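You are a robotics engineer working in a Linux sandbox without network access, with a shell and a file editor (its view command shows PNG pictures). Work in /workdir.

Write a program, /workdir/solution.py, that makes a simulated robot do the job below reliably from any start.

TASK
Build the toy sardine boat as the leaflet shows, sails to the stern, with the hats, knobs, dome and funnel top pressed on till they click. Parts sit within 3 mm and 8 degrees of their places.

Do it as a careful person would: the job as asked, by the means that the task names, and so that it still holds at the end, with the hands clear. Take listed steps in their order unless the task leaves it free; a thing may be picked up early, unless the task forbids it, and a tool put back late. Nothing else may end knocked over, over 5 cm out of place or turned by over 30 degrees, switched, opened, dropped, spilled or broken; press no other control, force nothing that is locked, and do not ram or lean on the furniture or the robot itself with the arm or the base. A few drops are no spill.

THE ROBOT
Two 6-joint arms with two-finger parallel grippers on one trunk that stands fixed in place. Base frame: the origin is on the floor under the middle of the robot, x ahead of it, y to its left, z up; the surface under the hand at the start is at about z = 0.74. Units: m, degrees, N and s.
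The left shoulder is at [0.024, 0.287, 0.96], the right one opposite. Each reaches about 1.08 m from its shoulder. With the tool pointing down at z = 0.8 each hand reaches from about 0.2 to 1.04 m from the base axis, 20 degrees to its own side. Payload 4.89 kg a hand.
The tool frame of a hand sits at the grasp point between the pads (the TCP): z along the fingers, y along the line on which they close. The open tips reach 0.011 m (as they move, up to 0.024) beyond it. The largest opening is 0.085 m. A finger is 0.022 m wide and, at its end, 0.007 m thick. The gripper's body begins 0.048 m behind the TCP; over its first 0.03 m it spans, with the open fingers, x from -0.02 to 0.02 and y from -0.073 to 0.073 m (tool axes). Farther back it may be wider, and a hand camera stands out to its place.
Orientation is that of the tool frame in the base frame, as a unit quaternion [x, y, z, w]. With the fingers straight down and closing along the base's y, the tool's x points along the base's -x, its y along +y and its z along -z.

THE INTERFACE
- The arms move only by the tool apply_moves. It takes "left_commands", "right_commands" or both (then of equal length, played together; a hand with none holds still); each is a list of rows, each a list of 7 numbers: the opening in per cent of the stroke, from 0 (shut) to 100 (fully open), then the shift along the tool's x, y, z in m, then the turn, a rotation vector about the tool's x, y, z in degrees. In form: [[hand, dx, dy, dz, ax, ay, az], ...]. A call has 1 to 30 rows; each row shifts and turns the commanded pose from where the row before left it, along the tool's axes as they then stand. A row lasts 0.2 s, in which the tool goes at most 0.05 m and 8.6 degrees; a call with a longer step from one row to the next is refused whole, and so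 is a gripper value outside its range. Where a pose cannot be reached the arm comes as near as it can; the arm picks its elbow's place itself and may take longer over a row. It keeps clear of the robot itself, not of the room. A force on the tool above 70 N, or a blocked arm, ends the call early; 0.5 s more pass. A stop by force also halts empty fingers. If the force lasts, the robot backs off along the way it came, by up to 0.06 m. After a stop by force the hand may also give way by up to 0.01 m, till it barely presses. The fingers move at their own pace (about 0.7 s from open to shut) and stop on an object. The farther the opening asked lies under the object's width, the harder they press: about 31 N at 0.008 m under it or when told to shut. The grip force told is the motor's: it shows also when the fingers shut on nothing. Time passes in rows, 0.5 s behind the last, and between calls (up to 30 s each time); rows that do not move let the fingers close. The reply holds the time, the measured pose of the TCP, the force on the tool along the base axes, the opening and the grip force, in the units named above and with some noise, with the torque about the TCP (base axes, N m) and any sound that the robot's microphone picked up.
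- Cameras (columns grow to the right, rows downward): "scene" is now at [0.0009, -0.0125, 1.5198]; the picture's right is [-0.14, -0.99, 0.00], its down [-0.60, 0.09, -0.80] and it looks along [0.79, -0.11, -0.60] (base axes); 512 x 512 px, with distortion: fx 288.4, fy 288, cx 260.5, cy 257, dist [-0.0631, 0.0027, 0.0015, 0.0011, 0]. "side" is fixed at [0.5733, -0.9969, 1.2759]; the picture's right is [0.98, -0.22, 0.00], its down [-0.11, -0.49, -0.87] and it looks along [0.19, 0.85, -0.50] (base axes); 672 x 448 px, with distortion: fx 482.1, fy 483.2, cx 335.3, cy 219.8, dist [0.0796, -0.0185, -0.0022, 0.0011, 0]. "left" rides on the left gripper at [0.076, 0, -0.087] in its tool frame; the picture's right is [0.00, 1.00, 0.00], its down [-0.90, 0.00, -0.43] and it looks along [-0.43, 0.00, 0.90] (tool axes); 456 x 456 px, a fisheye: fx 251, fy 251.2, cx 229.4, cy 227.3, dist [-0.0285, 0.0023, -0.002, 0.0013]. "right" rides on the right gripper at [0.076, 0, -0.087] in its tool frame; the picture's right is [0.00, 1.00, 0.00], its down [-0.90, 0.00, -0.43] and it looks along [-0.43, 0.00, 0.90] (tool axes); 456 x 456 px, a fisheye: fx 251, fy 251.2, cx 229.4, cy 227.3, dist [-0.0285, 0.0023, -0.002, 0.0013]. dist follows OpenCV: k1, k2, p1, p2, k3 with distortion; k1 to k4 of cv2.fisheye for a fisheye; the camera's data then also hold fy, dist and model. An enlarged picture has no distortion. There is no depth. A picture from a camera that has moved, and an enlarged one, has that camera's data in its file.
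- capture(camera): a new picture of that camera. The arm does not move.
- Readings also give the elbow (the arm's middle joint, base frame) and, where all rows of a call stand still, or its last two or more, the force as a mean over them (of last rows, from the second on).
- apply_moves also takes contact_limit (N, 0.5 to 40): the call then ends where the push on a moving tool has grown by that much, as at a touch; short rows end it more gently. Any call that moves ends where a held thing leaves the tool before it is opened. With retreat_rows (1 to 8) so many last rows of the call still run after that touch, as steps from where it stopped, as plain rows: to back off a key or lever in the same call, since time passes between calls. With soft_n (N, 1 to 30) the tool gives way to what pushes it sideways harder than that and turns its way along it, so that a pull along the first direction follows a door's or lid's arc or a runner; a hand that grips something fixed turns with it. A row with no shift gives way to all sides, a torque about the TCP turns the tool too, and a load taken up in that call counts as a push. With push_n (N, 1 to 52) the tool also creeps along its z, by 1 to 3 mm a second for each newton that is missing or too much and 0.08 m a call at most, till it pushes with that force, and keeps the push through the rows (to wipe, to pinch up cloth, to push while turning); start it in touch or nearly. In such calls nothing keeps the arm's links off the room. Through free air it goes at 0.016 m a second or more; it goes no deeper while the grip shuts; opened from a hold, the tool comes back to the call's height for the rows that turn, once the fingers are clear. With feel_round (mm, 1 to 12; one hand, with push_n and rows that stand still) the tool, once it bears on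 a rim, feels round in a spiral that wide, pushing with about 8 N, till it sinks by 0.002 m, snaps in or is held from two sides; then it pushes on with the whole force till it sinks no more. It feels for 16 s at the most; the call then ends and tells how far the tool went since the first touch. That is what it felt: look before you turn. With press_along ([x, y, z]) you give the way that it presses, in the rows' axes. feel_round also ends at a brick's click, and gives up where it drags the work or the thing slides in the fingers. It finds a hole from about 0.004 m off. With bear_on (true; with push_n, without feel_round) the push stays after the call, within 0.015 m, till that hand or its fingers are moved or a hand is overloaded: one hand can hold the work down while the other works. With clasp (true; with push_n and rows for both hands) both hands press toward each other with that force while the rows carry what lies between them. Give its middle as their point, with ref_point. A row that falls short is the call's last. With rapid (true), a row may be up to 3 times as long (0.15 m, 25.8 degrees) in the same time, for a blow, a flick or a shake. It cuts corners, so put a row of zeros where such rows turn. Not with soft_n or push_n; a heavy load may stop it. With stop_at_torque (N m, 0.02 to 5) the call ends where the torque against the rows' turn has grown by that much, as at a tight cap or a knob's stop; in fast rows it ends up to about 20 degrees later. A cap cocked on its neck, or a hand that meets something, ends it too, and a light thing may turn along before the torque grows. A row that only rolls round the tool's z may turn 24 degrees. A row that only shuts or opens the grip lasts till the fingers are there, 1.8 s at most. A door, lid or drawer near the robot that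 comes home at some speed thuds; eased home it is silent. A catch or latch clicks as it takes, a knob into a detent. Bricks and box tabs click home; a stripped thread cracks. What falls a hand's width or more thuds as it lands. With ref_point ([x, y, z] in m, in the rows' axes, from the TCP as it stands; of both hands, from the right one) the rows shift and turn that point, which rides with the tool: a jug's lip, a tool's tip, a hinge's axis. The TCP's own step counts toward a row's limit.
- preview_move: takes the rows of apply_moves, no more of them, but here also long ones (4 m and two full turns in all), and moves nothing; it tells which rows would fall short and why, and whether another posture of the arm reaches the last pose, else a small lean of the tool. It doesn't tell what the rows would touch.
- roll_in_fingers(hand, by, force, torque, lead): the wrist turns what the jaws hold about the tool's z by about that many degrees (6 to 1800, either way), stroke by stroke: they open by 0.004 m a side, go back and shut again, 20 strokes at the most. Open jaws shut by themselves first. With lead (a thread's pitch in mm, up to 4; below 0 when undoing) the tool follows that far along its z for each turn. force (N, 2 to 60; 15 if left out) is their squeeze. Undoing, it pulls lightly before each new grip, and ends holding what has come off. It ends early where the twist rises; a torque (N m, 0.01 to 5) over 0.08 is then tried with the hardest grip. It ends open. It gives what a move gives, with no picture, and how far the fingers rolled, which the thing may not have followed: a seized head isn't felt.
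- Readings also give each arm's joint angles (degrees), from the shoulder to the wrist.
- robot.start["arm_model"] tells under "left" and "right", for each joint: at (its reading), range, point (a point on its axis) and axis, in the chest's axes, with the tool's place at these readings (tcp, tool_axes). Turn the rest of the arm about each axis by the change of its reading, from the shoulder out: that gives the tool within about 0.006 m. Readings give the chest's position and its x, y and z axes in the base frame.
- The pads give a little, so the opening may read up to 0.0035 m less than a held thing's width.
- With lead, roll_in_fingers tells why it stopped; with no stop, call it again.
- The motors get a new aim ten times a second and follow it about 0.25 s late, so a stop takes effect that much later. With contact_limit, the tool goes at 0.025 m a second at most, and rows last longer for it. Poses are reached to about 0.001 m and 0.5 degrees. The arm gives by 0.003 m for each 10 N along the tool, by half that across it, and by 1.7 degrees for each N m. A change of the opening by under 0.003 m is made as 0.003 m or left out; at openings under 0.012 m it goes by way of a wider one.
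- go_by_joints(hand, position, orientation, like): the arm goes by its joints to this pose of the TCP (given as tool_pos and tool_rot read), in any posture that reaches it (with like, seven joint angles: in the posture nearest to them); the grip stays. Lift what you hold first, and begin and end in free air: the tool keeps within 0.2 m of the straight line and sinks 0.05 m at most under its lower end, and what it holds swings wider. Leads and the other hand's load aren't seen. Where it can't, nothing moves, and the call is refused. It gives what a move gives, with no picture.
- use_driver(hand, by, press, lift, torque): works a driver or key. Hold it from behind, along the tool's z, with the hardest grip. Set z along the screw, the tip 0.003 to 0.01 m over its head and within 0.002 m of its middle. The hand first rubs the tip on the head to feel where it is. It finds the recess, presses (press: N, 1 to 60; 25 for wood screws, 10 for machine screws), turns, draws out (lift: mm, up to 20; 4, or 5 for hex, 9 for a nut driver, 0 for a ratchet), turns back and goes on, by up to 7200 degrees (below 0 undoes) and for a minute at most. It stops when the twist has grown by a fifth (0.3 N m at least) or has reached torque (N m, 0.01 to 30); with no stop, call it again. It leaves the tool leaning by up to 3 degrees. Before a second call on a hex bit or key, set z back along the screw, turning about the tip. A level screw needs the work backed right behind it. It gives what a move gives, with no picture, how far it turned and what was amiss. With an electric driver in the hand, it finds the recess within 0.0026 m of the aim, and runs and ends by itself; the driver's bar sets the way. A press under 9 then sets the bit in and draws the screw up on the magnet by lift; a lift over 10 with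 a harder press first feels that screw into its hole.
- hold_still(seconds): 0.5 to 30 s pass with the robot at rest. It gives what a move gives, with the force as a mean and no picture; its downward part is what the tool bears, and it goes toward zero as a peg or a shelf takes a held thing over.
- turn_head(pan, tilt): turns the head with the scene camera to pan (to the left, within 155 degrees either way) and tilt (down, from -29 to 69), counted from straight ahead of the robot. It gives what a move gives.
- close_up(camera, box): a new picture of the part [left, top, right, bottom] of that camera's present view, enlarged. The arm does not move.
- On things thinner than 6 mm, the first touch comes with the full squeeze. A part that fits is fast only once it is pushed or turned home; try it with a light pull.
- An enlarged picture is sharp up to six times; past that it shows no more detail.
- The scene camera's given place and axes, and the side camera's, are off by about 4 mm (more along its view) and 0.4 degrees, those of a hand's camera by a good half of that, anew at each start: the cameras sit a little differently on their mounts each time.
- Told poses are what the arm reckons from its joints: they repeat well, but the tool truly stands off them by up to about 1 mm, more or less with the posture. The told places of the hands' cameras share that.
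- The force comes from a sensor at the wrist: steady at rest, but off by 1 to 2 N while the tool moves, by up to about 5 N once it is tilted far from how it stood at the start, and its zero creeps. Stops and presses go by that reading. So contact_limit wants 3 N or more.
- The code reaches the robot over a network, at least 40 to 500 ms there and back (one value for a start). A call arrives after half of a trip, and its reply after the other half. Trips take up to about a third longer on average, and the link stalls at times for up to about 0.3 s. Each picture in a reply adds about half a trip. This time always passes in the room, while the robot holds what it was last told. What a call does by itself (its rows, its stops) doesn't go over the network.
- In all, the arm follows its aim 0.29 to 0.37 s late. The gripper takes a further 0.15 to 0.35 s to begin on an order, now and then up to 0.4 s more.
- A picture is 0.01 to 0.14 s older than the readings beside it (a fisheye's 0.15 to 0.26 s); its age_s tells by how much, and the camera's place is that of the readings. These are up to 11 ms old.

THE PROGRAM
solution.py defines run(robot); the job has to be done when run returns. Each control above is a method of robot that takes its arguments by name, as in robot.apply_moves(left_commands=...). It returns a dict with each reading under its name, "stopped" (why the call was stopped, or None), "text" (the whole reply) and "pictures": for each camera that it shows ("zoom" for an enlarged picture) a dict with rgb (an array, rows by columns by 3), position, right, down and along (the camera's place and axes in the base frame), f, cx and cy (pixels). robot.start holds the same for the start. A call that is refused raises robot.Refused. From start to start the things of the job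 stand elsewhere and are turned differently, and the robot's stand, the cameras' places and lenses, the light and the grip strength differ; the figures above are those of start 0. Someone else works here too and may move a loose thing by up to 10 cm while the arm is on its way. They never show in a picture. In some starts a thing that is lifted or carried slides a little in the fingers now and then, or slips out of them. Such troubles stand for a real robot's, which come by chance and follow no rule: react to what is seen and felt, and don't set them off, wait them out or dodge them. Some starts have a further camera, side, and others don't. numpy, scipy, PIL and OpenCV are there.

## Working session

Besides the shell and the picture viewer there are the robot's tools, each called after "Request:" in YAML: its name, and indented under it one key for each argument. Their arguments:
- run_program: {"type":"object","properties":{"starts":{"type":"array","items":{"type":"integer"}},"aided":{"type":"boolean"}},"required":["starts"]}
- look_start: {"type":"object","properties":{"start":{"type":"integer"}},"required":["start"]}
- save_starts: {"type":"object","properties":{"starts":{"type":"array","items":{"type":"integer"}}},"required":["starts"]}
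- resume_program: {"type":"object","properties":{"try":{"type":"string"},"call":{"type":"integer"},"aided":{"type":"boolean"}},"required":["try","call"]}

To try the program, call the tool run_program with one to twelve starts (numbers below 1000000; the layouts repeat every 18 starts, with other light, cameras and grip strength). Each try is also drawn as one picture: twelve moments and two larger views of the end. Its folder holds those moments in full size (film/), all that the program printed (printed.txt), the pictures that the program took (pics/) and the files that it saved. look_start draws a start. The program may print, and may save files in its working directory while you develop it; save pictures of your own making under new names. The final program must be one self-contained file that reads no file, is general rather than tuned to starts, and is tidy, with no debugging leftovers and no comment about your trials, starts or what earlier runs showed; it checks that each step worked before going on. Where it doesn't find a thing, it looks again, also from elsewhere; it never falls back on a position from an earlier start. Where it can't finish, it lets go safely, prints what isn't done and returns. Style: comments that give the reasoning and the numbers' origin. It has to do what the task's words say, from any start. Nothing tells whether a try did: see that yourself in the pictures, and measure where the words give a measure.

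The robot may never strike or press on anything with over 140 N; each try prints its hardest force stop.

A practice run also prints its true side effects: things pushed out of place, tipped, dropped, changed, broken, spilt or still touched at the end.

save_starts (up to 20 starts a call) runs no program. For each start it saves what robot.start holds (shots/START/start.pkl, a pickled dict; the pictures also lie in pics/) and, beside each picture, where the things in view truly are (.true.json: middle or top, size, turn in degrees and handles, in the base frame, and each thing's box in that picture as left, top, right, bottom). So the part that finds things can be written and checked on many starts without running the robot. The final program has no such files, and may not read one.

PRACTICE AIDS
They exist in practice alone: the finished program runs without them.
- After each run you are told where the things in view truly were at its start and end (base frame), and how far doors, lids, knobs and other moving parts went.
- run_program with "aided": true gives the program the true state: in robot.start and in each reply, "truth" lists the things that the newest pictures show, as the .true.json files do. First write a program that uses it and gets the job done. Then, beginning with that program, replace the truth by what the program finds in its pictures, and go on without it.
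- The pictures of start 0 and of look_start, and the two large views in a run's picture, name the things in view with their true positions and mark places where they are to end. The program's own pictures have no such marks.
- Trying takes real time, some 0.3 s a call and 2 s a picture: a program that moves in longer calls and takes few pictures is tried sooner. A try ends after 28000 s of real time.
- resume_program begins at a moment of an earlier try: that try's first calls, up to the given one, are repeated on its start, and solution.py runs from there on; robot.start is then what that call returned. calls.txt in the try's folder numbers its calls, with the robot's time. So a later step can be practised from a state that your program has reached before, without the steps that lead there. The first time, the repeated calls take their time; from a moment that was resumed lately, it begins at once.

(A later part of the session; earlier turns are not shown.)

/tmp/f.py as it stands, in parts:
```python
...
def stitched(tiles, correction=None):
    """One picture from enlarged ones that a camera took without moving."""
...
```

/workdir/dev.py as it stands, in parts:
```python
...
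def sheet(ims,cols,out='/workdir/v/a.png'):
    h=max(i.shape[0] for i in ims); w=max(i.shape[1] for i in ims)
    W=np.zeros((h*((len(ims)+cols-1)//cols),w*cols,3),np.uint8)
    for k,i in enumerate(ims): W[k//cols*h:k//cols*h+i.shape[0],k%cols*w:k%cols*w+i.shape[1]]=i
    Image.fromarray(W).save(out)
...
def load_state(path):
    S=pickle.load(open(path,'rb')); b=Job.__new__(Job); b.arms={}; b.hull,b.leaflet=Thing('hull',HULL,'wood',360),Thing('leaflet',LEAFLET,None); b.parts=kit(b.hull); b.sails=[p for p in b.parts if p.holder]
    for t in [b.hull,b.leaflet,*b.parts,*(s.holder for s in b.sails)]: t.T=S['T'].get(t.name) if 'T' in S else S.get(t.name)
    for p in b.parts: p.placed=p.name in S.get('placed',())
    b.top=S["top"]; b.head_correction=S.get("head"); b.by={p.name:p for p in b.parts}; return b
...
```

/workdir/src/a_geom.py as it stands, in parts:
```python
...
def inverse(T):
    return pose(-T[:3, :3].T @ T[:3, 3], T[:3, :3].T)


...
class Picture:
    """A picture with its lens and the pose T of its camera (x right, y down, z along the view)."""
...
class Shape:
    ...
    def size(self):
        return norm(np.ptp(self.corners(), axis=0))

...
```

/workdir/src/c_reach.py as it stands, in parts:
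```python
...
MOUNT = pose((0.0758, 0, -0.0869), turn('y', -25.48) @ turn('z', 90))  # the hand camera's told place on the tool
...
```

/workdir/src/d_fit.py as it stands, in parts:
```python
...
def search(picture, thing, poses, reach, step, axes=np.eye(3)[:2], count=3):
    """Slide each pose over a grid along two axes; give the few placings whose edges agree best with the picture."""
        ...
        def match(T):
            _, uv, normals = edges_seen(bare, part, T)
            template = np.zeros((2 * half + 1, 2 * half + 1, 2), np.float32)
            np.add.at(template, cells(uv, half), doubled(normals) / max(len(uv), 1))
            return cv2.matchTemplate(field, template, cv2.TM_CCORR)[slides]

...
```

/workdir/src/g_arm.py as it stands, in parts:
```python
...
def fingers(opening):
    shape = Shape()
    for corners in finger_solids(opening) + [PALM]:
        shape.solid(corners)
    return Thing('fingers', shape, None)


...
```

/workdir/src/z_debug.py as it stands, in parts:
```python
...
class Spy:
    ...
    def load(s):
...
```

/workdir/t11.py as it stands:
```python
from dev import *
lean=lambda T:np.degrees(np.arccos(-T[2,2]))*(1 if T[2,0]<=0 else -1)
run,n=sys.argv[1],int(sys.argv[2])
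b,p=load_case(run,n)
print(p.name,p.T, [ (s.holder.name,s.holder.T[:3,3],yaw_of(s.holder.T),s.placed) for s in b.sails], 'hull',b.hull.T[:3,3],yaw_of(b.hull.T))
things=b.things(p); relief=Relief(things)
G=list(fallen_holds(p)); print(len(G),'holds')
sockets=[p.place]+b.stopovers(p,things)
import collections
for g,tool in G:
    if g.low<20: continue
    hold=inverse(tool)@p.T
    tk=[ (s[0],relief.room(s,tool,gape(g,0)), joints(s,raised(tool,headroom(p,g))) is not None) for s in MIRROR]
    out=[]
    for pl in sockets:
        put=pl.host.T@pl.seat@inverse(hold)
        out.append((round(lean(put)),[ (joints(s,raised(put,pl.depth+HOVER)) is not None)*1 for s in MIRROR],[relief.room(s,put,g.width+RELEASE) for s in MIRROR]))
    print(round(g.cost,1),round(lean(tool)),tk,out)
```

View /workdir/v/a.png

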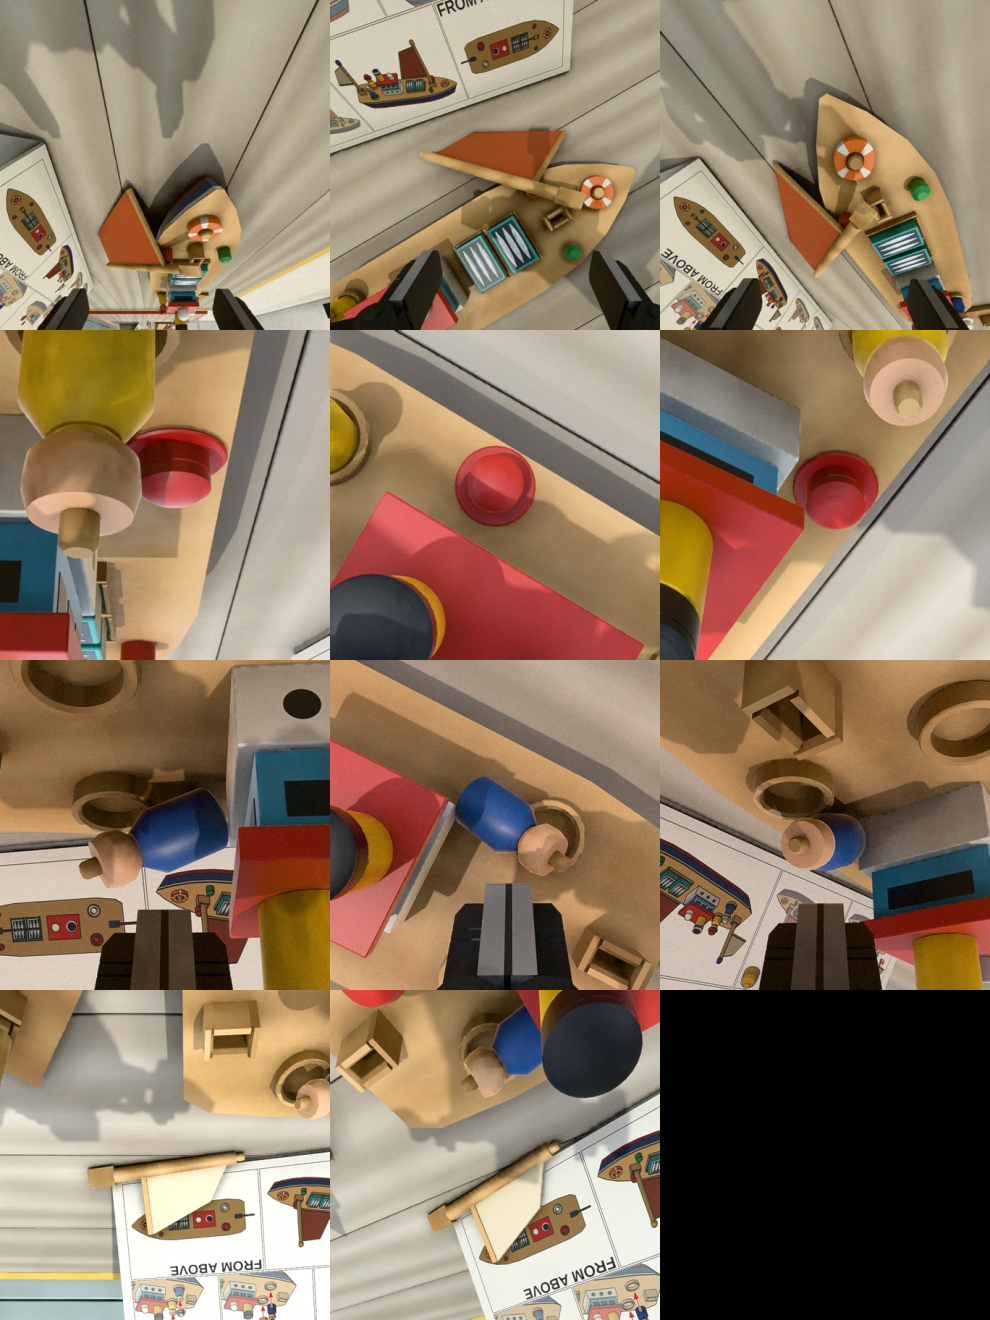

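```bash
cd /workdir; sed -i 's/for s in b.sails\], .hull./for s in b.sails if s.holder.T is not None], "hull"/' t11.py; python3 t11.py 024_start223 188 | cut -c1-200; python3 t11.py 024_start223 175 | cut -c1-200;  python3 t11.py 024_start219 176 | cut -c1-200
```

```text
main sail [[-0.03  0.02 -1.    0.77]
 [ 0.99 -0.17 -0.03 -0.07]
 [-0.17 -0.99 -0.02  0.75]
 [ 0.    0.    0.    1.  ]] [("main sail's holder", array([ 1.13, -0.11,  0.74]), np.float64(178.9351459455277), False)] hull [0.95 0.14 0.78] 92.7543394875634
43 holds
1.3 -30 [('l', 16, True), ('r', 16, True)] [(-121, [0, 0], [0, 0]), (-121, [0, 0], [0, 0]), (-121, [0, 0], [0, 0])]
1.1 -15 [('l', 16, True), ('r', 16, True)] [(-106, [0, 0], [0, 0]), (-106, [0, 0], [0, 0]), (-106, [0, 0], [0, 0])]
1.4 -15 [('l', 16, True), ('r', 16, True)] [(-106, [0, 0], [0, 0]), (-106, [0, 0], [0, 0]), (-106, [0, 0], [0, 0])]
1.1 0 [('l', 16, True), ('r', 16, True)] [(-91, [0, 0], [0, 0]), (-91, [0, 0], [0, 0]), (-91, [0, 0], [0, 0])]
1.3 -58 [('l', 16, True), ('r', 16, True)] [(33, [0, 0], [0, 0]), (33, [0, 0], [0, 0]), (33, [0, 0], [0, 0])]
1.1 0 [('l', 16, True), ('r', 16, True)] [(91, [0, 0], [0, 0]), (91, [0, 0], [0, 0]), (91, [0, 0], [0, 0])]
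1.1 15 [('l', 16, True), ('r', 16, True)] [(106, [0, 0], [0, 0]), (106, [0, 0], [0, 0]), (106, [0, 0], [0, 0])]
1.4 15 [('l', 16, True), ('r', 16, True)] [(106, [0, 0], [0, 0]), (106, [0, 0], [0, 0]), (106, [0, 0], [0, 0])]
1.3 30 [('l', 16, True), ('r', 16, True)] [(121, [0, 0], [0, 0]), (121, [0, 0], [0, 0]), (121, [0, 0], [0, 0])]
main sail [[-0.54 -0.02  0.84  0.97]
 [-0.84 -0.02 -0.54 -0.32]
 [ 0.03 -1.   -0.01  0.75]
 [ 0.    0.    0.    1.  ]] [("main sail's holder", array([ 1.13, -0.11,  0.74]), np.float64(178.9351459455277), False)] hull [0.95 0.14 0.78] 92.7543394875634
61 holds
1.3 45 [('l', 0, False), ('r', 0, False)] [(-45, [0, 0], [0, 0]), (-45, [0, 0], [0, 0]), (-45, [0, 0], [0, 0])]
1.3 -45 [('l', 0, False), ('r', 0, False)] [(-135, [0, 0], [0, 0]), (-135, [0, 0], [0, 0]), (-135, [0, 0], [0, 0])]
1.1 -30 [('l', 0, False), ('r', 0, False)] [(-120, [0, 0], [0, 0]), (-120, [0, 0], [0, 0]), (-120, [0, 0], [0, 0])]
1.3 -30 [('l', 0, False), ('r', 0, False)] [(-120, [0, 0], [0, 0]), (-120, [0, 0], [0, 0]), (-120, [0, 0], [0, 0])]
1.1 -15 [('l', 0, False), ('r', 0, False)] [(-105, [0, 0], [0, 0]), (-105, [0, 0], [0, 0]), (-105, [0, 0], [0, 0])]
1.4 -15 [('l', 0, False), ('r', 0, False)] [(-105, [0, 0], [0, 0]), (-105, [0, 0], [0, 0]), (-105, [0, 0], [0, 0])]
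1.1 0 [('l', 0, False), ('r', 0, False)] [(-90, [0, 0], [0, 0]), (-90, [0, 0], [0, 0]), (-90, [0, 0], [0, 0])]
1.3 -58 [('l', 0, False), ('r', 0, False)] [(32, [0, 0], [0, 0]), (32, [0, 0], [0, 0]), (32, [0, 0], [0, 0])]
1.3 -45 [('l', 0, False), ('r', 0, False)] [(45, [0, 0], [0, 0]), (45, [0, 0], [0, 0]), (45, [0, 0], [0, 0])]
1.1 0 [('l', 0, False), ('r', 0, False)] [(90, [0, 0], [0, 0]), (90, [0, 0], [0, 0]), (90, [0, 0], [0, 0])]
1.1 15 [('l', 0, False), ('r', 0, False)] [(105, [0, 0], [0, 0]), (105, [0, 0], [0, 0]), (105, [0, 0], [0, 0])]
1.4 15 [('l', 0, False), ('r', 0, False)] [(105, [0, 0], [0, 0]), (105, [0, 0], [0, 0]), (105, [0, 0], [0, 0])]
1.1 30 [('l', 0, False), ('r', 0, False)] [(120, [0, 0], [0, 0]), (120, [0, 0], [0, 0]), (120, [0, 0], [0, 0])]
1.3 30 [('l', 0, False), ('r', 0, False)] [(120, [0, 0], [0, 0]), (120, [0, 0], [0, 0]), (120, [0, 0], [0, 0])]
main sail [[-0.4   0.57  0.72  0.89]
 [ 0.73 -0.28  0.62 -0.1 ]
 [ 0.55  0.78 -0.3   0.82]
 [ 0.    0.    0.    1.  ]] [("main sail's holder", array([ 0.82, -0.31,  0.74]), np.float64(173.17082801989204), False)] hull [0.89 0.02 0.78] -89.01603519026739
74 holds
1.1 45 [('l', 0, False), ('r', 0, False)] [(-63, [0, 0], [0, 0]), (-63, [0, 1], [0, 16]), (-63, [0, 0], [0, 0])]
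0.7 45 [('l', 0, False), ('r', 0, False)] [(-63, [0, 0], [0, 0]), (-63, [0, 1], [0, 16]), (-63, [0, 0], [0, 0])]
0.8 45 [('l', 0, False), ('r', 0, False)] [(-63, [0, 0], [0, 0]), (-63, [0, 1], [0, 16]), (-63, [0, 0], [0, 0])]
0.4 45 [('l', 0, False), ('r', 0, False)] [(-63, [0, 0], [0, 0]), (-63, [0, 1], [0, 16]), (-63, [0, 0], [0, 0])]
0.0 45 [('l', 0, False), ('r', 0, False)] [(-63, [0, 0], [0, 0]), (-63, [0, 1], [0, 16]), (-63, [0, 0], [0, 0])]
0.8 45 [('l', 0, False), ('r', 0, False)] [(-63, [0, 0], [0, 0]), (-63, [0, 1], [0, 16]), (-63, [0, 0], [0, 0])]
1.1 45 [('l', 0, False), ('r', 0, False)] [(-63, [0, 0], [0, 0]), (-63, [0, 1], [0, 16]), (-63, [0, 0], [0, 0])]
0.7 45 [('l', 0, False), ('r', 0, False)] [(-63, [0, 0], [0, 0]), (-63, [0, 1], [0, 16]), (-63, [0, 0], [0, 0])]
1.3 45 [('l', 0, False), ('r', 0, False)] [(-63, [0, 0], [0, 0]), (-63, [0, 1], [0, 16]), (-63, [0, 0], [0, 0])]
0.8 -30 [('l', 0, False), ('r', 0, False)] [(-138, [0, 0], [0, 0]), (-138, [0, 0], [0, 0]), (-138, [0, 0], [0, 0])]
0.4 -30 [('l', 0, False), ('r', 0, False)] [(-138, [0, 0], [0, 0]), (-138, [0, 0], [0, 0]), (-138, [0, 0], [0, 0])]
1.1 -30 [('l', 0, False), ('r', 0, False)] [(-138, [0, 0], [0, 0]), (-138, [0, 0], [0, 0]), (-138, [0, 0], [0, 0])]
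0.7 -30 [('l', 0, False), ('r', 0, False)] [(-138, [0, 0], [0, 0]), (-138, [0, 0], [0, 0]), (-138, [0, 0], [0, 0])]
1.3 -30 [('l', 0, False), ('r', 0, False)] [(-138, [0, 0], [0, 0]), (-138, [0, 0], [0, 0]), (-138, [0, 0], [0, 0])]
0.8 -15 [('l', 0, False), ('r', 0, False)] [(-123, [0, 0], [0, 0]), (-123, [0, 0], [0, 0]), (-123, [0, 0], [0, 0])]
0.4 -15 [('l', 0, False), ('r', 0, False)] [(-123, [0, 0], [0, 0]), (-123, [0, 0], [0, 0]), (-123, [0, 0], [0, 0])]
1.1 -15 [('l', 0, False), ('r', 0, False)] [(-123, [0, 0], [0, 0]), (-123, [0, 0], [0, 0]), (-123, [0, 0], [0, 0])]
0.7 -15 [('l', 0, False), ('r', 0, False)] [(-123, [0, 0], [0, 0]), (-123, [0, 0], [0, 0]), (-123, [0, 0], [0, 0])]
1.4 -15 [('l', 0, False), ('r', 0, False)] [(-123, [0, 0], [0, 0]), (-123, [0, 0], [0, 0]), (-123, [0, 0], [0, 0])]
0.8 0 [('l', 0, False), ('r', 0, False)] [(-108, [0, 0], [0, 0]), (-108, [0, 0], [0, 0]), (-108, [0, 0], [0, 0])]
0.4 0 [('l', 0, False), ('r', 0, False)] [(-108, [0, 0], [0, 0]), (-108, [0, 0], [0, 0]), (-108, [0, 0], [0, 0])]
1.1 0 [('l', 0, False), ('r', 0, False)] [(-108, [0, 0], [0, 0]), (-108, [0, 0], [0, 0]), (-108, [0, 0], [0, 0])]
0.7 0 [('l', 0, False), ('r', 0, False)] [(-108, [0, 0], [0, 0]), (-108, [0, 0], [0, 0]), (-108, [0, 0], [0, 0])]
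0.4 15 [('l', 0, False), ('r', 0, False)] [(-93, [0, 0], [0, 0]), (-93, [0, 0], [0, 0]), (-93, [0, 0], [0, 0])]
0.8 15 [('l', 0, False), ('r', 0, False)] [(-93, [0, 0], [0, 0]), (-93, [0, 0], [0, 0]), (-93, [0, 0], [0, 0])]
1.1 15 [('l', 0, False), ('r', 0, False)] [(-93, [0, 0], [0, 0]), (-93, [0, 0], [0, 0]), (-93, [0, 0], [0, 0])]
0.7 15 [('l', 0, False), ('r', 0, False)] [(-93, [0, 0], [0, 0]), (-93, [0, 0], [0, 0]), (-93, [0, 0], [0, 0])]
1.1 30 [('l', 0, False), ('r', 0, False)] [(-78, [0, 0], [0, 0]), (-78, [0, 1], [0, 16]), (-78, [0, 0], [0, 0])]
0.8 30 [('l', 0, False), ('r', 0, False)] [(-78, [0, 0], [0, 0]), (-78, [0, 1], [0, 16]), (-78, [0, 0], [0, 0])]
0.4 30 [('l', 0, False), ('r', 0, False)] [(-78, [0, 0], [0, 0]), (-78, [0, 1], [0, 16]), (-78, [0, 0], [0, 0])]
0.8 30 [('l', 0, False), ('r', 0, False)] [(-78, [0, 0], [0, 0]), (-78, [0, 1], [0, 16]), (-78, [0, 0], [0, 0])]
1.1 30 [('l', 0, False), ('r', 0, False)] [(-78, [0, 0], [0, 0]), (-78, [0, 1], [0, 16]), (-78, [0, 0], [0, 0])]
0.7 30 [('l', 0, False), ('r', 0, False)] [(-78, [0, 0], [0, 0]), (-78, [0, 1], [0, 16]), (-78, [0, 0], [0, 0])]
1.3 30 [('l', 0, False), ('r', 0, False)] [(-78, [0, 0], [0, 0]), (-78, [0, 1], [0, 16]), (-78, [0, 0], [0, 0])]
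1.1 -58 [('l', 0, False), ('r', 0, False)] [(50, [0, 0], [0, 0]), (50, [0, 1], [0, 16]), (50, [0, 0], [0, 0])]
0.7 -58 [('l', 0, False), ('r', 0, False)] [(50, [0, 0], [0, 0]), (50, [0, 1], [0, 16]), (50, [0, 0], [0, 0])]
0.8 -58 [('l', 0, False), ('r', 0, False)] [(50, [0, 0], [0, 0]), (50, [0, 1], [0, 16]), (50, [0, 0], [0, 0])]
0.4 -58 [('l', 0, False), ('r', 0, False)] [(50, [0, 0], [0, 0]), (50, [0, 1], [0, 16]), (50, [0, 0], [0, 0])]
0.4 -58 [('l', 0, False), ('r', 0, False)] [(50, [0, 0], [0, 0]), (50, [0, 1], [0, 16]), (50, [0, 0], [0, 0])]
0.0 -58 [('l', 0, False), ('r', 0, False)] [(50, [0, 0], [0, 0]), (50, [0, 1], [0, 16]), (50, [0, 0], [0, 0])]
0.8 -58 [('l', 0, False), ('r', 0, False)] [(50, [0, 0], [0, 0]), (50, [0, 1], [0, 16]), (50, [0, 0], [0, 0])]
0.4 -58 [('l', 0, False), ('r', 0, False)] [(50, [0, 0], [0, 0]), (50, [0, 1], [0, 16]), (50, [0, 0], [0, 0])]
1.1 -58 [('l', 0, False), ('r', 0, False)] [(50, [0, 0], [0, 0]), (50, [0, 1], [0, 16]), (50, [0, 0], [0, 0])]
0.7 -58 [('l', 0, False), ('r', 0, False)] [(50, [0, 0], [0, 0]), (50, [0, 1], [0, 16]), (50, [0, 0], [0, 0])]
1.3 -58 [('l', 0, False), ('r', 0, False)] [(50, [0, 0], [0, 0]), (50, [0, 1], [0, 16]), (50, [0, 0], [0, 0])]
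1.1 -45 [('l', 0, False), ('r', 0, False)] [(63, [0, 0], [0, 0]), (63, [0, 1], [0, 16]), (63, [0, 0], [0, 0])]
0.7 -45 [('l', 0, False), ('r', 0, False)] [(63, [0, 0], [0, 0]), (63, [0, 1], [0, 16]), (63, [0, 0], [0, 0])]
0.8 -45 [('l', 0, False), ('r', 0, False)] [(63, [0, 0], [0, 0]), (63, [0, 1], [0, 16]), (63, [0, 0], [0, 0])]
0.4 -45 [('l', 0, False), ('r', 0, False)] [(63, [0, 0], [0, 0]), (63, [0, 1], [0, 16]), (63, [0, 0], [0, 0])]
0.0 -45 [('l', 0, False), ('r', 0, False)] [(63, [0, 0], [0, 0]), (63, [0, 1], [0, 16]), (63, [0, 0], [0, 0])]
0.8 -45 [('l', 0, False), ('r', 0, False)] [(63, [0, 0], [0, 0]), (63, [0, 1], [0, 16]), (63, [0, 0], [0, 0])]
1.1 -45 [('l', 0, False), ('r', 0, False)] [(63, [0, 0], [0, 0]), (63, [0, 1], [0, 16]), (63, [0, 0], [0, 0])]
0.7 -45 [('l', 0, False), ('r', 0, False)] [(63, [0, 0], [0, 0]), (63, [0, 1], [0, 16]), (63, [0, 0], [0, 0])]
1.3 -45 [('l', 0, False), ('r', 0, False)] [(63, [0, 0], [0, 0]), (63, [0, 1], [0, 16]), (63, [0, 0], [0, 0])]
1.1 -30 [('l', 0, False), ('r', 0, False)] [(78, [0, 0], [0, 0]), (78, [0, 1], [0, 16]), (78, [0, 0], [0, 0])]
0.7 -30 [('l', 0, False), ('r', 0, False)] [(78, [0, 0], [0, 0]), (78, [0, 1], [0, 16]), (78, [0, 0], [0, 0])]
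0.8 -30 [('l', 0, False), ('r', 0, False)] [(78, [0, 0], [0, 0]), (78, [0, 1], [0, 16]), (78, [0, 0], [0, 0])]
0.4 -30 [('l', 0, False), ('r', 0, False)] [(78, [0, 0], [0, 0]), (78, [0, 1], [0, 16]), (78, [0, 0], [0, 0])]
0.8 -30 [('l', 0, False), ('r', 0, False)] [(78, [0, 0], [0, 0]), (78, [0, 1], [0, 16]), (78, [0, 0], [0, 0])]
1.1 -30 [('l', 0, False), ('r', 0, False)] [(78, [0, 0], [0, 0]), (78, [0, 1], [0, 16]), (78, [0, 0], [0, 0])]
1.3 -30 [('l', 0, False), ('r', 0, False)] [(78, [0, 0], [0, 0]), (78, [0, 1], [0, 16]), (78, [0, 0], [0, 0])]
1.1 -15 [('l', 0, False), ('r', 0, False)] [(93, [0, 0], [0, 0]), (93, [0, 1], [0, 16]), (93, [0, 0], [0, 0])]
0.7 -15 [('l', 0, False), ('r', 0, False)] [(93, [0, 0], [0, 0]), (93, [0, 1], [0, 16]), (93, [0, 0], [0, 0])]
0.8 -15 [('l', 0, False), ('r', 0, False)] [(93, [0, 0], [0, 0]), (93, [0, 1], [0, 16]), (93, [0, 0], [0, 0])]
0.4 -15 [('l', 0, False), ('r', 0, False)] [(93, [0, 0], [0, 0]), (93, [0, 1], [0, 16]), (93, [0, 0], [0, 0])]
1.1 0 [('l', 0, False), ('r', 0, False)] [(108, [0, 0], [0, 0]), (108, [0, 0], [0, 0]), (108, [0, 0], [0, 0])]
0.7 0 [('l', 0, False), ('r', 0, False)] [(108, [0, 0], [0, 0]), (108, [0, 0], [0, 0]), (108, [0, 0], [0, 0])]
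0.8 0 [('l', 0, False), ('r', 0, False)] [(108, [0, 0], [0, 0]), (108, [0, 0], [0, 0]), (108, [0, 0], [0, 0])]
0.4 0 [('l', 0, False), ('r', 0, False)] [(108, [0, 0], [0, 0]), (108, [0, 0], [0, 0]), (108, [0, 0], [0, 0])]
1.1 15 [('l', 0, False), ('r', 0, False)] [(123, [0, 0], [0, 0]), (123, [0, 0], [0, 0]), (123, [0, 0], [0, 0])]
0.7 15 [('l', 0, False), ('r', 0, False)] [(123, [0, 0], [0, 0]), (123, [0, 0], [0, 0]), (123, [0, 0], [0, 0])]
0.8 15 [('l', 0, False), ('r', 0, False)] [(123, [0, 0], [0, 0]), (123, [0, 0], [0, 0]), (123, [0, 0], [0, 0])]
0.4 15 [('l', 0, False), ('r', 0, False)] [(123, [0, 0], [0, 0]), (123, [0, 0], [0, 0]), (123, [0, 0], [0, 0])]
1.4 15 [('l', 0, False), ('r', 0, False)] [(123, [0, 0], [0, 0]), (123, [0, 0], [0, 0]), (123, [0, 0], [0, 0])]
```

```bash
cd /workdir; grep -H -B3 "SETBACK.*\(slipped\|not seen in the fingers\)" runs/0{1,2}*/log.txt | grep "STOP\|SETBACK" | grep -v 024_ | sed 's/runs.//; s/log.txt//' | cut -c1-250 | head -40
```

```text
019_start205/-     STOP stopped in row 5 (left hand): the held thing left the tool; the commanded pose is now the measured one call 24 open 0.0 0.0853 [0.7509, 0.5314, 0.9171] [0.4201, -0.5998, 0.9998]
019_start205/:SETBACK the cabin has slipped call 24
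019_start205/-     STOP stopped in row 9 (left hand): the held thing left the tool; the commanded pose is now the measured one call 433 open 0.0 0.0149 [0.9395, 0.3809, 1.0275] [0.4206, -0.6005, 0.9999]
019_start205/:SETBACK the blue knob has slipped call 433
020_start205/-     STOP stopped in row 28 (left hand): the held thing left the tool; the commanded pose is now the measured one call 29 open 0.0 0.0149 [0.6683, 0.1254, 0.7846] [0.4203, -0.6006, 1.0002]
020_start205/:SETBACK the blue knob has slipped call 29
023_start205/-     STOP stopped in row 5 (left hand): the held thing left the tool; the commanded pose is now the measured one call 25 open 0.0403 0.0853 [0.7519, 0.5315, 0.9081] [0.4202, -0.5995, 1.0]
023_start205/:SETBACK the cabin has slipped call 25
023_start207/-     STOP stopped in row 11 (left hand): the held thing left the tool; the commanded pose is now the measured one call 62 open 0.0 0.0853 [0.8975, 0.174, 0.9136] [0.4204, -0.5998, 0.9998]
023_start207/:SETBACK the roof has slipped call 62
023_start209/-     STOP stopped in row 8 (left hand): the held thing left the tool; the commanded pose is now the measured one call 56 open 0.0259 0.0851 [0.7517, 0.4936, 0.9283] [0.4203, -0.5998, 0.9996]
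023_start209/:SETBACK the roof has slipped call 56
023_start209/-     STOP stopped in row 6 (left hand): the held thing left the tool; the commanded pose is now the measured one call 324 open 0.0 0.0273 [0.8686, 0.3503, 0.9588] [0.4192, -0.6009, 0.9992]
023_start209/:SETBACK the mizzen sail has slipped call 324
023_start215/:SETBACK the main sail is not seen in the fingers call 340
```

```bash
cd /workdir; ls runs/024_start219/pics | tail -12; cat runs/024_start219/pics/$(ls runs/024_start219/pics | grep zoom.json | tail -1) | head -c 700; echo; tail -5 runs/024_start219/calls.txt | cut -c1-200; grep -n "sail" runs/024_start219/log.txt | grep "==\|DROP\|truth\|examine\|SETBACK" | cut -c1-170; grep -c . runs/024_start219/calls.txt; du -sh runs; df -h . | tail -1
```

```text
935_zoom.json
935_zoom.png
938_zoom.json
938_zoom.png
941_zoom.json
941_zoom.png
944_zoom.json
944_zoom.png
947_zoom.json
947_zoom.png
949_zoom.json
949_zoom.png
{"position": [0.8694, -0.1947, 0.9615], "right": [-0.8651, 0.5015, 0.0001], "down": [0.3538, 0.6102, 0.7089], "along": [0.3555, 0.6133, -0.7053], "f": 292.0, "cx": 238.0, "cy": 339.1, "age_s": 0.193}
884 4684.0 s close_up
885 4689.7 s apply_moves
886 4689.8 s close_up
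887 4721.5 s hold_still
888 4727.2 s apply_moves
305:== mizzen sail call 504 t=2309
312:DROP mizzen sail at [886.2 200.1 942.5] 18/20
313:SETBACK test drop of mizzen sail call 516
323:== mizzen sail call 538 t=3073
324:   examine mizzen sail guess [ 847.8 -302.   756.9] is [ 870.8 -306.2  785.8] axis [  8.  68. -73.] tilt 137 s= [49. 23. 25.] f107
325:SETBACK the mizzen sail is not where it was seen call 545
335:== mizzen sail call 567 t=3969
336:   examine mizzen sail guess [ 831.4 -301.7  757.6] is [ 849.6 -294.8  705.9] axis [ 48.  72. -50.] tilt 120 s= [ 3. 55.  0.] f115
337:SETBACK the mizzen sail is not where it was seen call 575
347:== mizzen sail call 597 t=4829
348:   examine mizzen sail guess [885.4   8.5 807.1] is [883.3  40.7 772.1] axis [ -7. 100.   7.] tilt 86 s= [67. 50. 43.] f123
349:SETBACK the mizzen sail is not where it was seen call 603
359:== mizzen sail call 625 t=5544
360:   examine mizzen sail guess [ 839.9 -334.2  759.7] is [ 849.5 -316.9  819.4] axis [  0.   0. 100.] tilt 0 s= [ 50.  66. 100.] f131
363:SETBACK the mizzen sail is not where it was seen call 635
373:== mizzen sail call 657 t=6154
374:   examine mizzen sail guess [961.6  35.7 781.9] is [943.4  52.2 750. ] axis [-3. 96. 29.] tilt 73 s= [ 0.  0. 45.] f140
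375:SETBACK the mizzen sail is not where it was seen call 663
385:== mizzen sail call 685 t=6762
386:   examine mizzen sail guess [773.  343.4 755.8] is [786.1 321.5 728.1] axis [ 36.  42. -83.] tilt 146 s= [ 6. 20. 40.] f148
387:SETBACK the mizzen sail is not where it was seen call 691
392:== main sail call 699 t=6864
399:DROP main sail at [ 898.2 -157.2  996.8] 11/20
400:SETBACK test drop of main sail call 711
410:== main sail call 733 t=7411
411:   examine main sail guess [ 806.6 -303.   758.6] is [ 806.7 -301.4  765. ] axis [ 4. 93. 35.] tilt 69 s= [28. 37. 25.] f160
412:SETBACK the main sail is not where it was seen call 740
422:== main sail call 762 t=8028
423:   examine main sail guess [851.5 -53.8 806.5] is [869.6 -53.9 737.2] axis [-56.  66.  50.] tilt 60 s= [74. 68.  0.] f168
424:SETBACK no grip takes the main sail on from where it is call 769
434:== main sail call 791 t=8704
435:   examine main sail guess [972.9 -70.6 746.8] is [980.3 -74.1 766.8] axis [ 72.  62. -30.] tilt 108 s= [87. 88. 80.] f176
436:SETBACK no grip takes the main sail on from where it is call 798
446:== main sail call 820 t=9412
447:   examine main sail guess [984.   34.2 786.1] is [948.8  40.1 714.7] axis [ 10.  -9. -99.] tilt 172 s= [44.  0. 46.] f184
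448:SETBACK the main sail is not where it was seen call 827
458:== main sail call 850 t=10197
459:   examine main sail guess [826.  -44.9 836.6] is [829.2  -6.2 813.7] axis [-12.   3.  99.] tilt 7 s= [29. 36. 37.] f192
460:SETBACK the main sail is not where it was seen call 857
470:== main sail call 879 t=10996
471:   examine main sail guess [973.6 -70.  745.9] is [980.3 -74.1 767. ] axis [ 72.  62. -31.] tilt 108 s= [86. 86. 82.] f200
472:SETBACK no grip takes the main sail on from where it is call 886
888
3.4G	runs
/dev/vda        252G  4.9G   77G   6% /
```

```bash
cd /workdir; cat >> dev.py <<'E'

def raw_pic(f):
    d=json.load(open(f[:-3]+'json')); d['rgb']=np.array(Image.open(f).convert('RGB')); return d
def surveys(run):
    """[(name, state call, [picture files per view], examined fit or None, drop position, truth)] for each survey followed by an examine"""
    R=_g.glob(f'/workdir/runs/{run}*')[0]; F=sorted(_g.glob(R+'/pics/*.png'),key=lambda f:int(f.split('/')[-1].split('_')[0]))
    heads=[i for i,f in enumerate(F) if f.endswith('_scene.png') and not f.endswith('/000_scene.png')]
    out=[];k=-1;views=0;drop=None;tr=None;fresh=False
    for l in open(R+'/log.txt'):
        if l.startswith('found'): views+=1
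        if l.startswith('survey'):
            k+=1; Z=[f for f in F[heads[k]+1:] if 'zoom' in f]; V=[Z[:4]]+[[z] for z in Z[4:3+views]]; views=0; fresh=True
        if m:=re.match(r'DROP .* at \[(.*)\]',l): drop=np.array(m[1].split(),float)/1e3; tr=None
        if m:=re.match(r'   truth \[(.*)\]',l): tr=np.array(m[1].split(','),float)
        if m:=re.match(r'== (.*) call (\d+)',l): name,call=m[1],int(m[2])
        if 'examine' in l:
            s=sorted(map(float,re.search(r's= \[([^]]*)\]',l)[1].split()))[-2]
            at=np.array(re.search(r' is \[([^]]*)\]',l)[1].split(),float)/1e3
            if fresh: out.append(dict(name=name,call=call,views=V,at=at if s>72 else tr,drop=drop,R=R,fit=int(l.split()[-1][1:])))
            fresh=False
        if l.startswith(' pick'): fresh=False
    return out
def load_views(c):
    b=load_state(c['R']+f"/state{c['call']}.pkl"); P=[stitched([raw_pic(f) for f in c['views'][0]],b.head_correction)]
    for (f,) in c['views'][1:]:
        p=Picture(raw_pic(f)); p.screens=[(fingers(85),p.told@inverse(MOUNT))]; P.append(p)
    return b,P
E
cat > t14.py <<'E'
from dev import *
ims=[]
for r in (219,222,223):
    for c in surveys(f'024_start{r}'):
        if 'sail' not in c['name']: continue
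        print(r,c['name'],c['call'],len(c['views']),c['at'],c['drop'])
for r,call in ((219,538),(219,733),(222,744),(223,None)):
    c=[c for c in surveys(f'024_start{r}') if 'sail' in c['name'] and call in (None,c['call'])][0]
    b,P=load_views(c); ims.append(cv2.resize(P[0].rgb,None,fx=1300/P[0].size[0],fy=1300/P[0].size[0],interpolation=cv2.INTER_AREA))
sheet(ims,1)
E
python3 t14.py
```

```text
219 mizzen sail 538 6 [0.88 0.24 0.77] [0.89 0.2  0.94]
219 mizzen sail 567 6 [0.88 0.24 0.77] [0.89 0.2  0.94]
219 mizzen sail 597 6 [0.88 0.24 0.77] [0.89 0.2  0.94]
219 mizzen sail 625 6 [0.88 0.24 0.77] [0.89 0.2  0.94]
219 mizzen sail 657 6 [0.88 0.24 0.77] [0.89 0.2  0.94]
219 mizzen sail 685 6 [0.88 0.24 0.77] [0.89 0.2  0.94]
219 main sail 733 6 [ 0.98 -0.07  0.77] [ 0.9  -0.16  1.  ]
219 main sail 762 6 [ 0.98 -0.07  0.77] [ 0.9  -0.16  1.  ]
219 main sail 791 6 [ 0.98 -0.07  0.77] [ 0.9  -0.16  1.  ]
219 main sail 820 6 [ 0.98 -0.07  0.77] [ 0.9  -0.16  1.  ]
219 main sail 850 6 [ 0.98 -0.07  0.77] [ 0.9  -0.16  1.  ]
219 main sail 879 6 [ 0.98 -0.07  0.77] [ 0.9  -0.16  1.  ]
222 mizzen sail 744 4 [0.89 0.39 0.75] [0.9  0.25 0.96]
222 main sail 897 3 [ 0.93 -0.19  0.76] [ 0.93 -0.21  0.98]
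223 mizzen sail 664 3 [ 1.12 -0.06  0.76] [0.97 0.07 1.05]
223 mizzen sail 683 3 [ 1.12 -0.06  0.77] [0.97 0.07 1.05]
223 mizzen sail 711 6 [ 1.12 -0.06  0.77] [0.97 0.07 1.05]
223 mizzen sail 729 3 [ 1.12 -0.07  0.77] [0.97 0.07 1.05]
223 mizzen sail 748 3 [ 1.12 -0.06  0.77] [0.97 0.07 1.05]
223 mizzen sail 776 6 [ 1.12 -0.06  0.77] [0.97 0.07 1.05]
223 main sail 810 1 [ 1.07 -0.33  0.74] [ 0.97 -0.15  0.96]
223 main sail 853 3 [ 0.72 -0.09  0.75] [ 0.97 -0.15  0.96]
```

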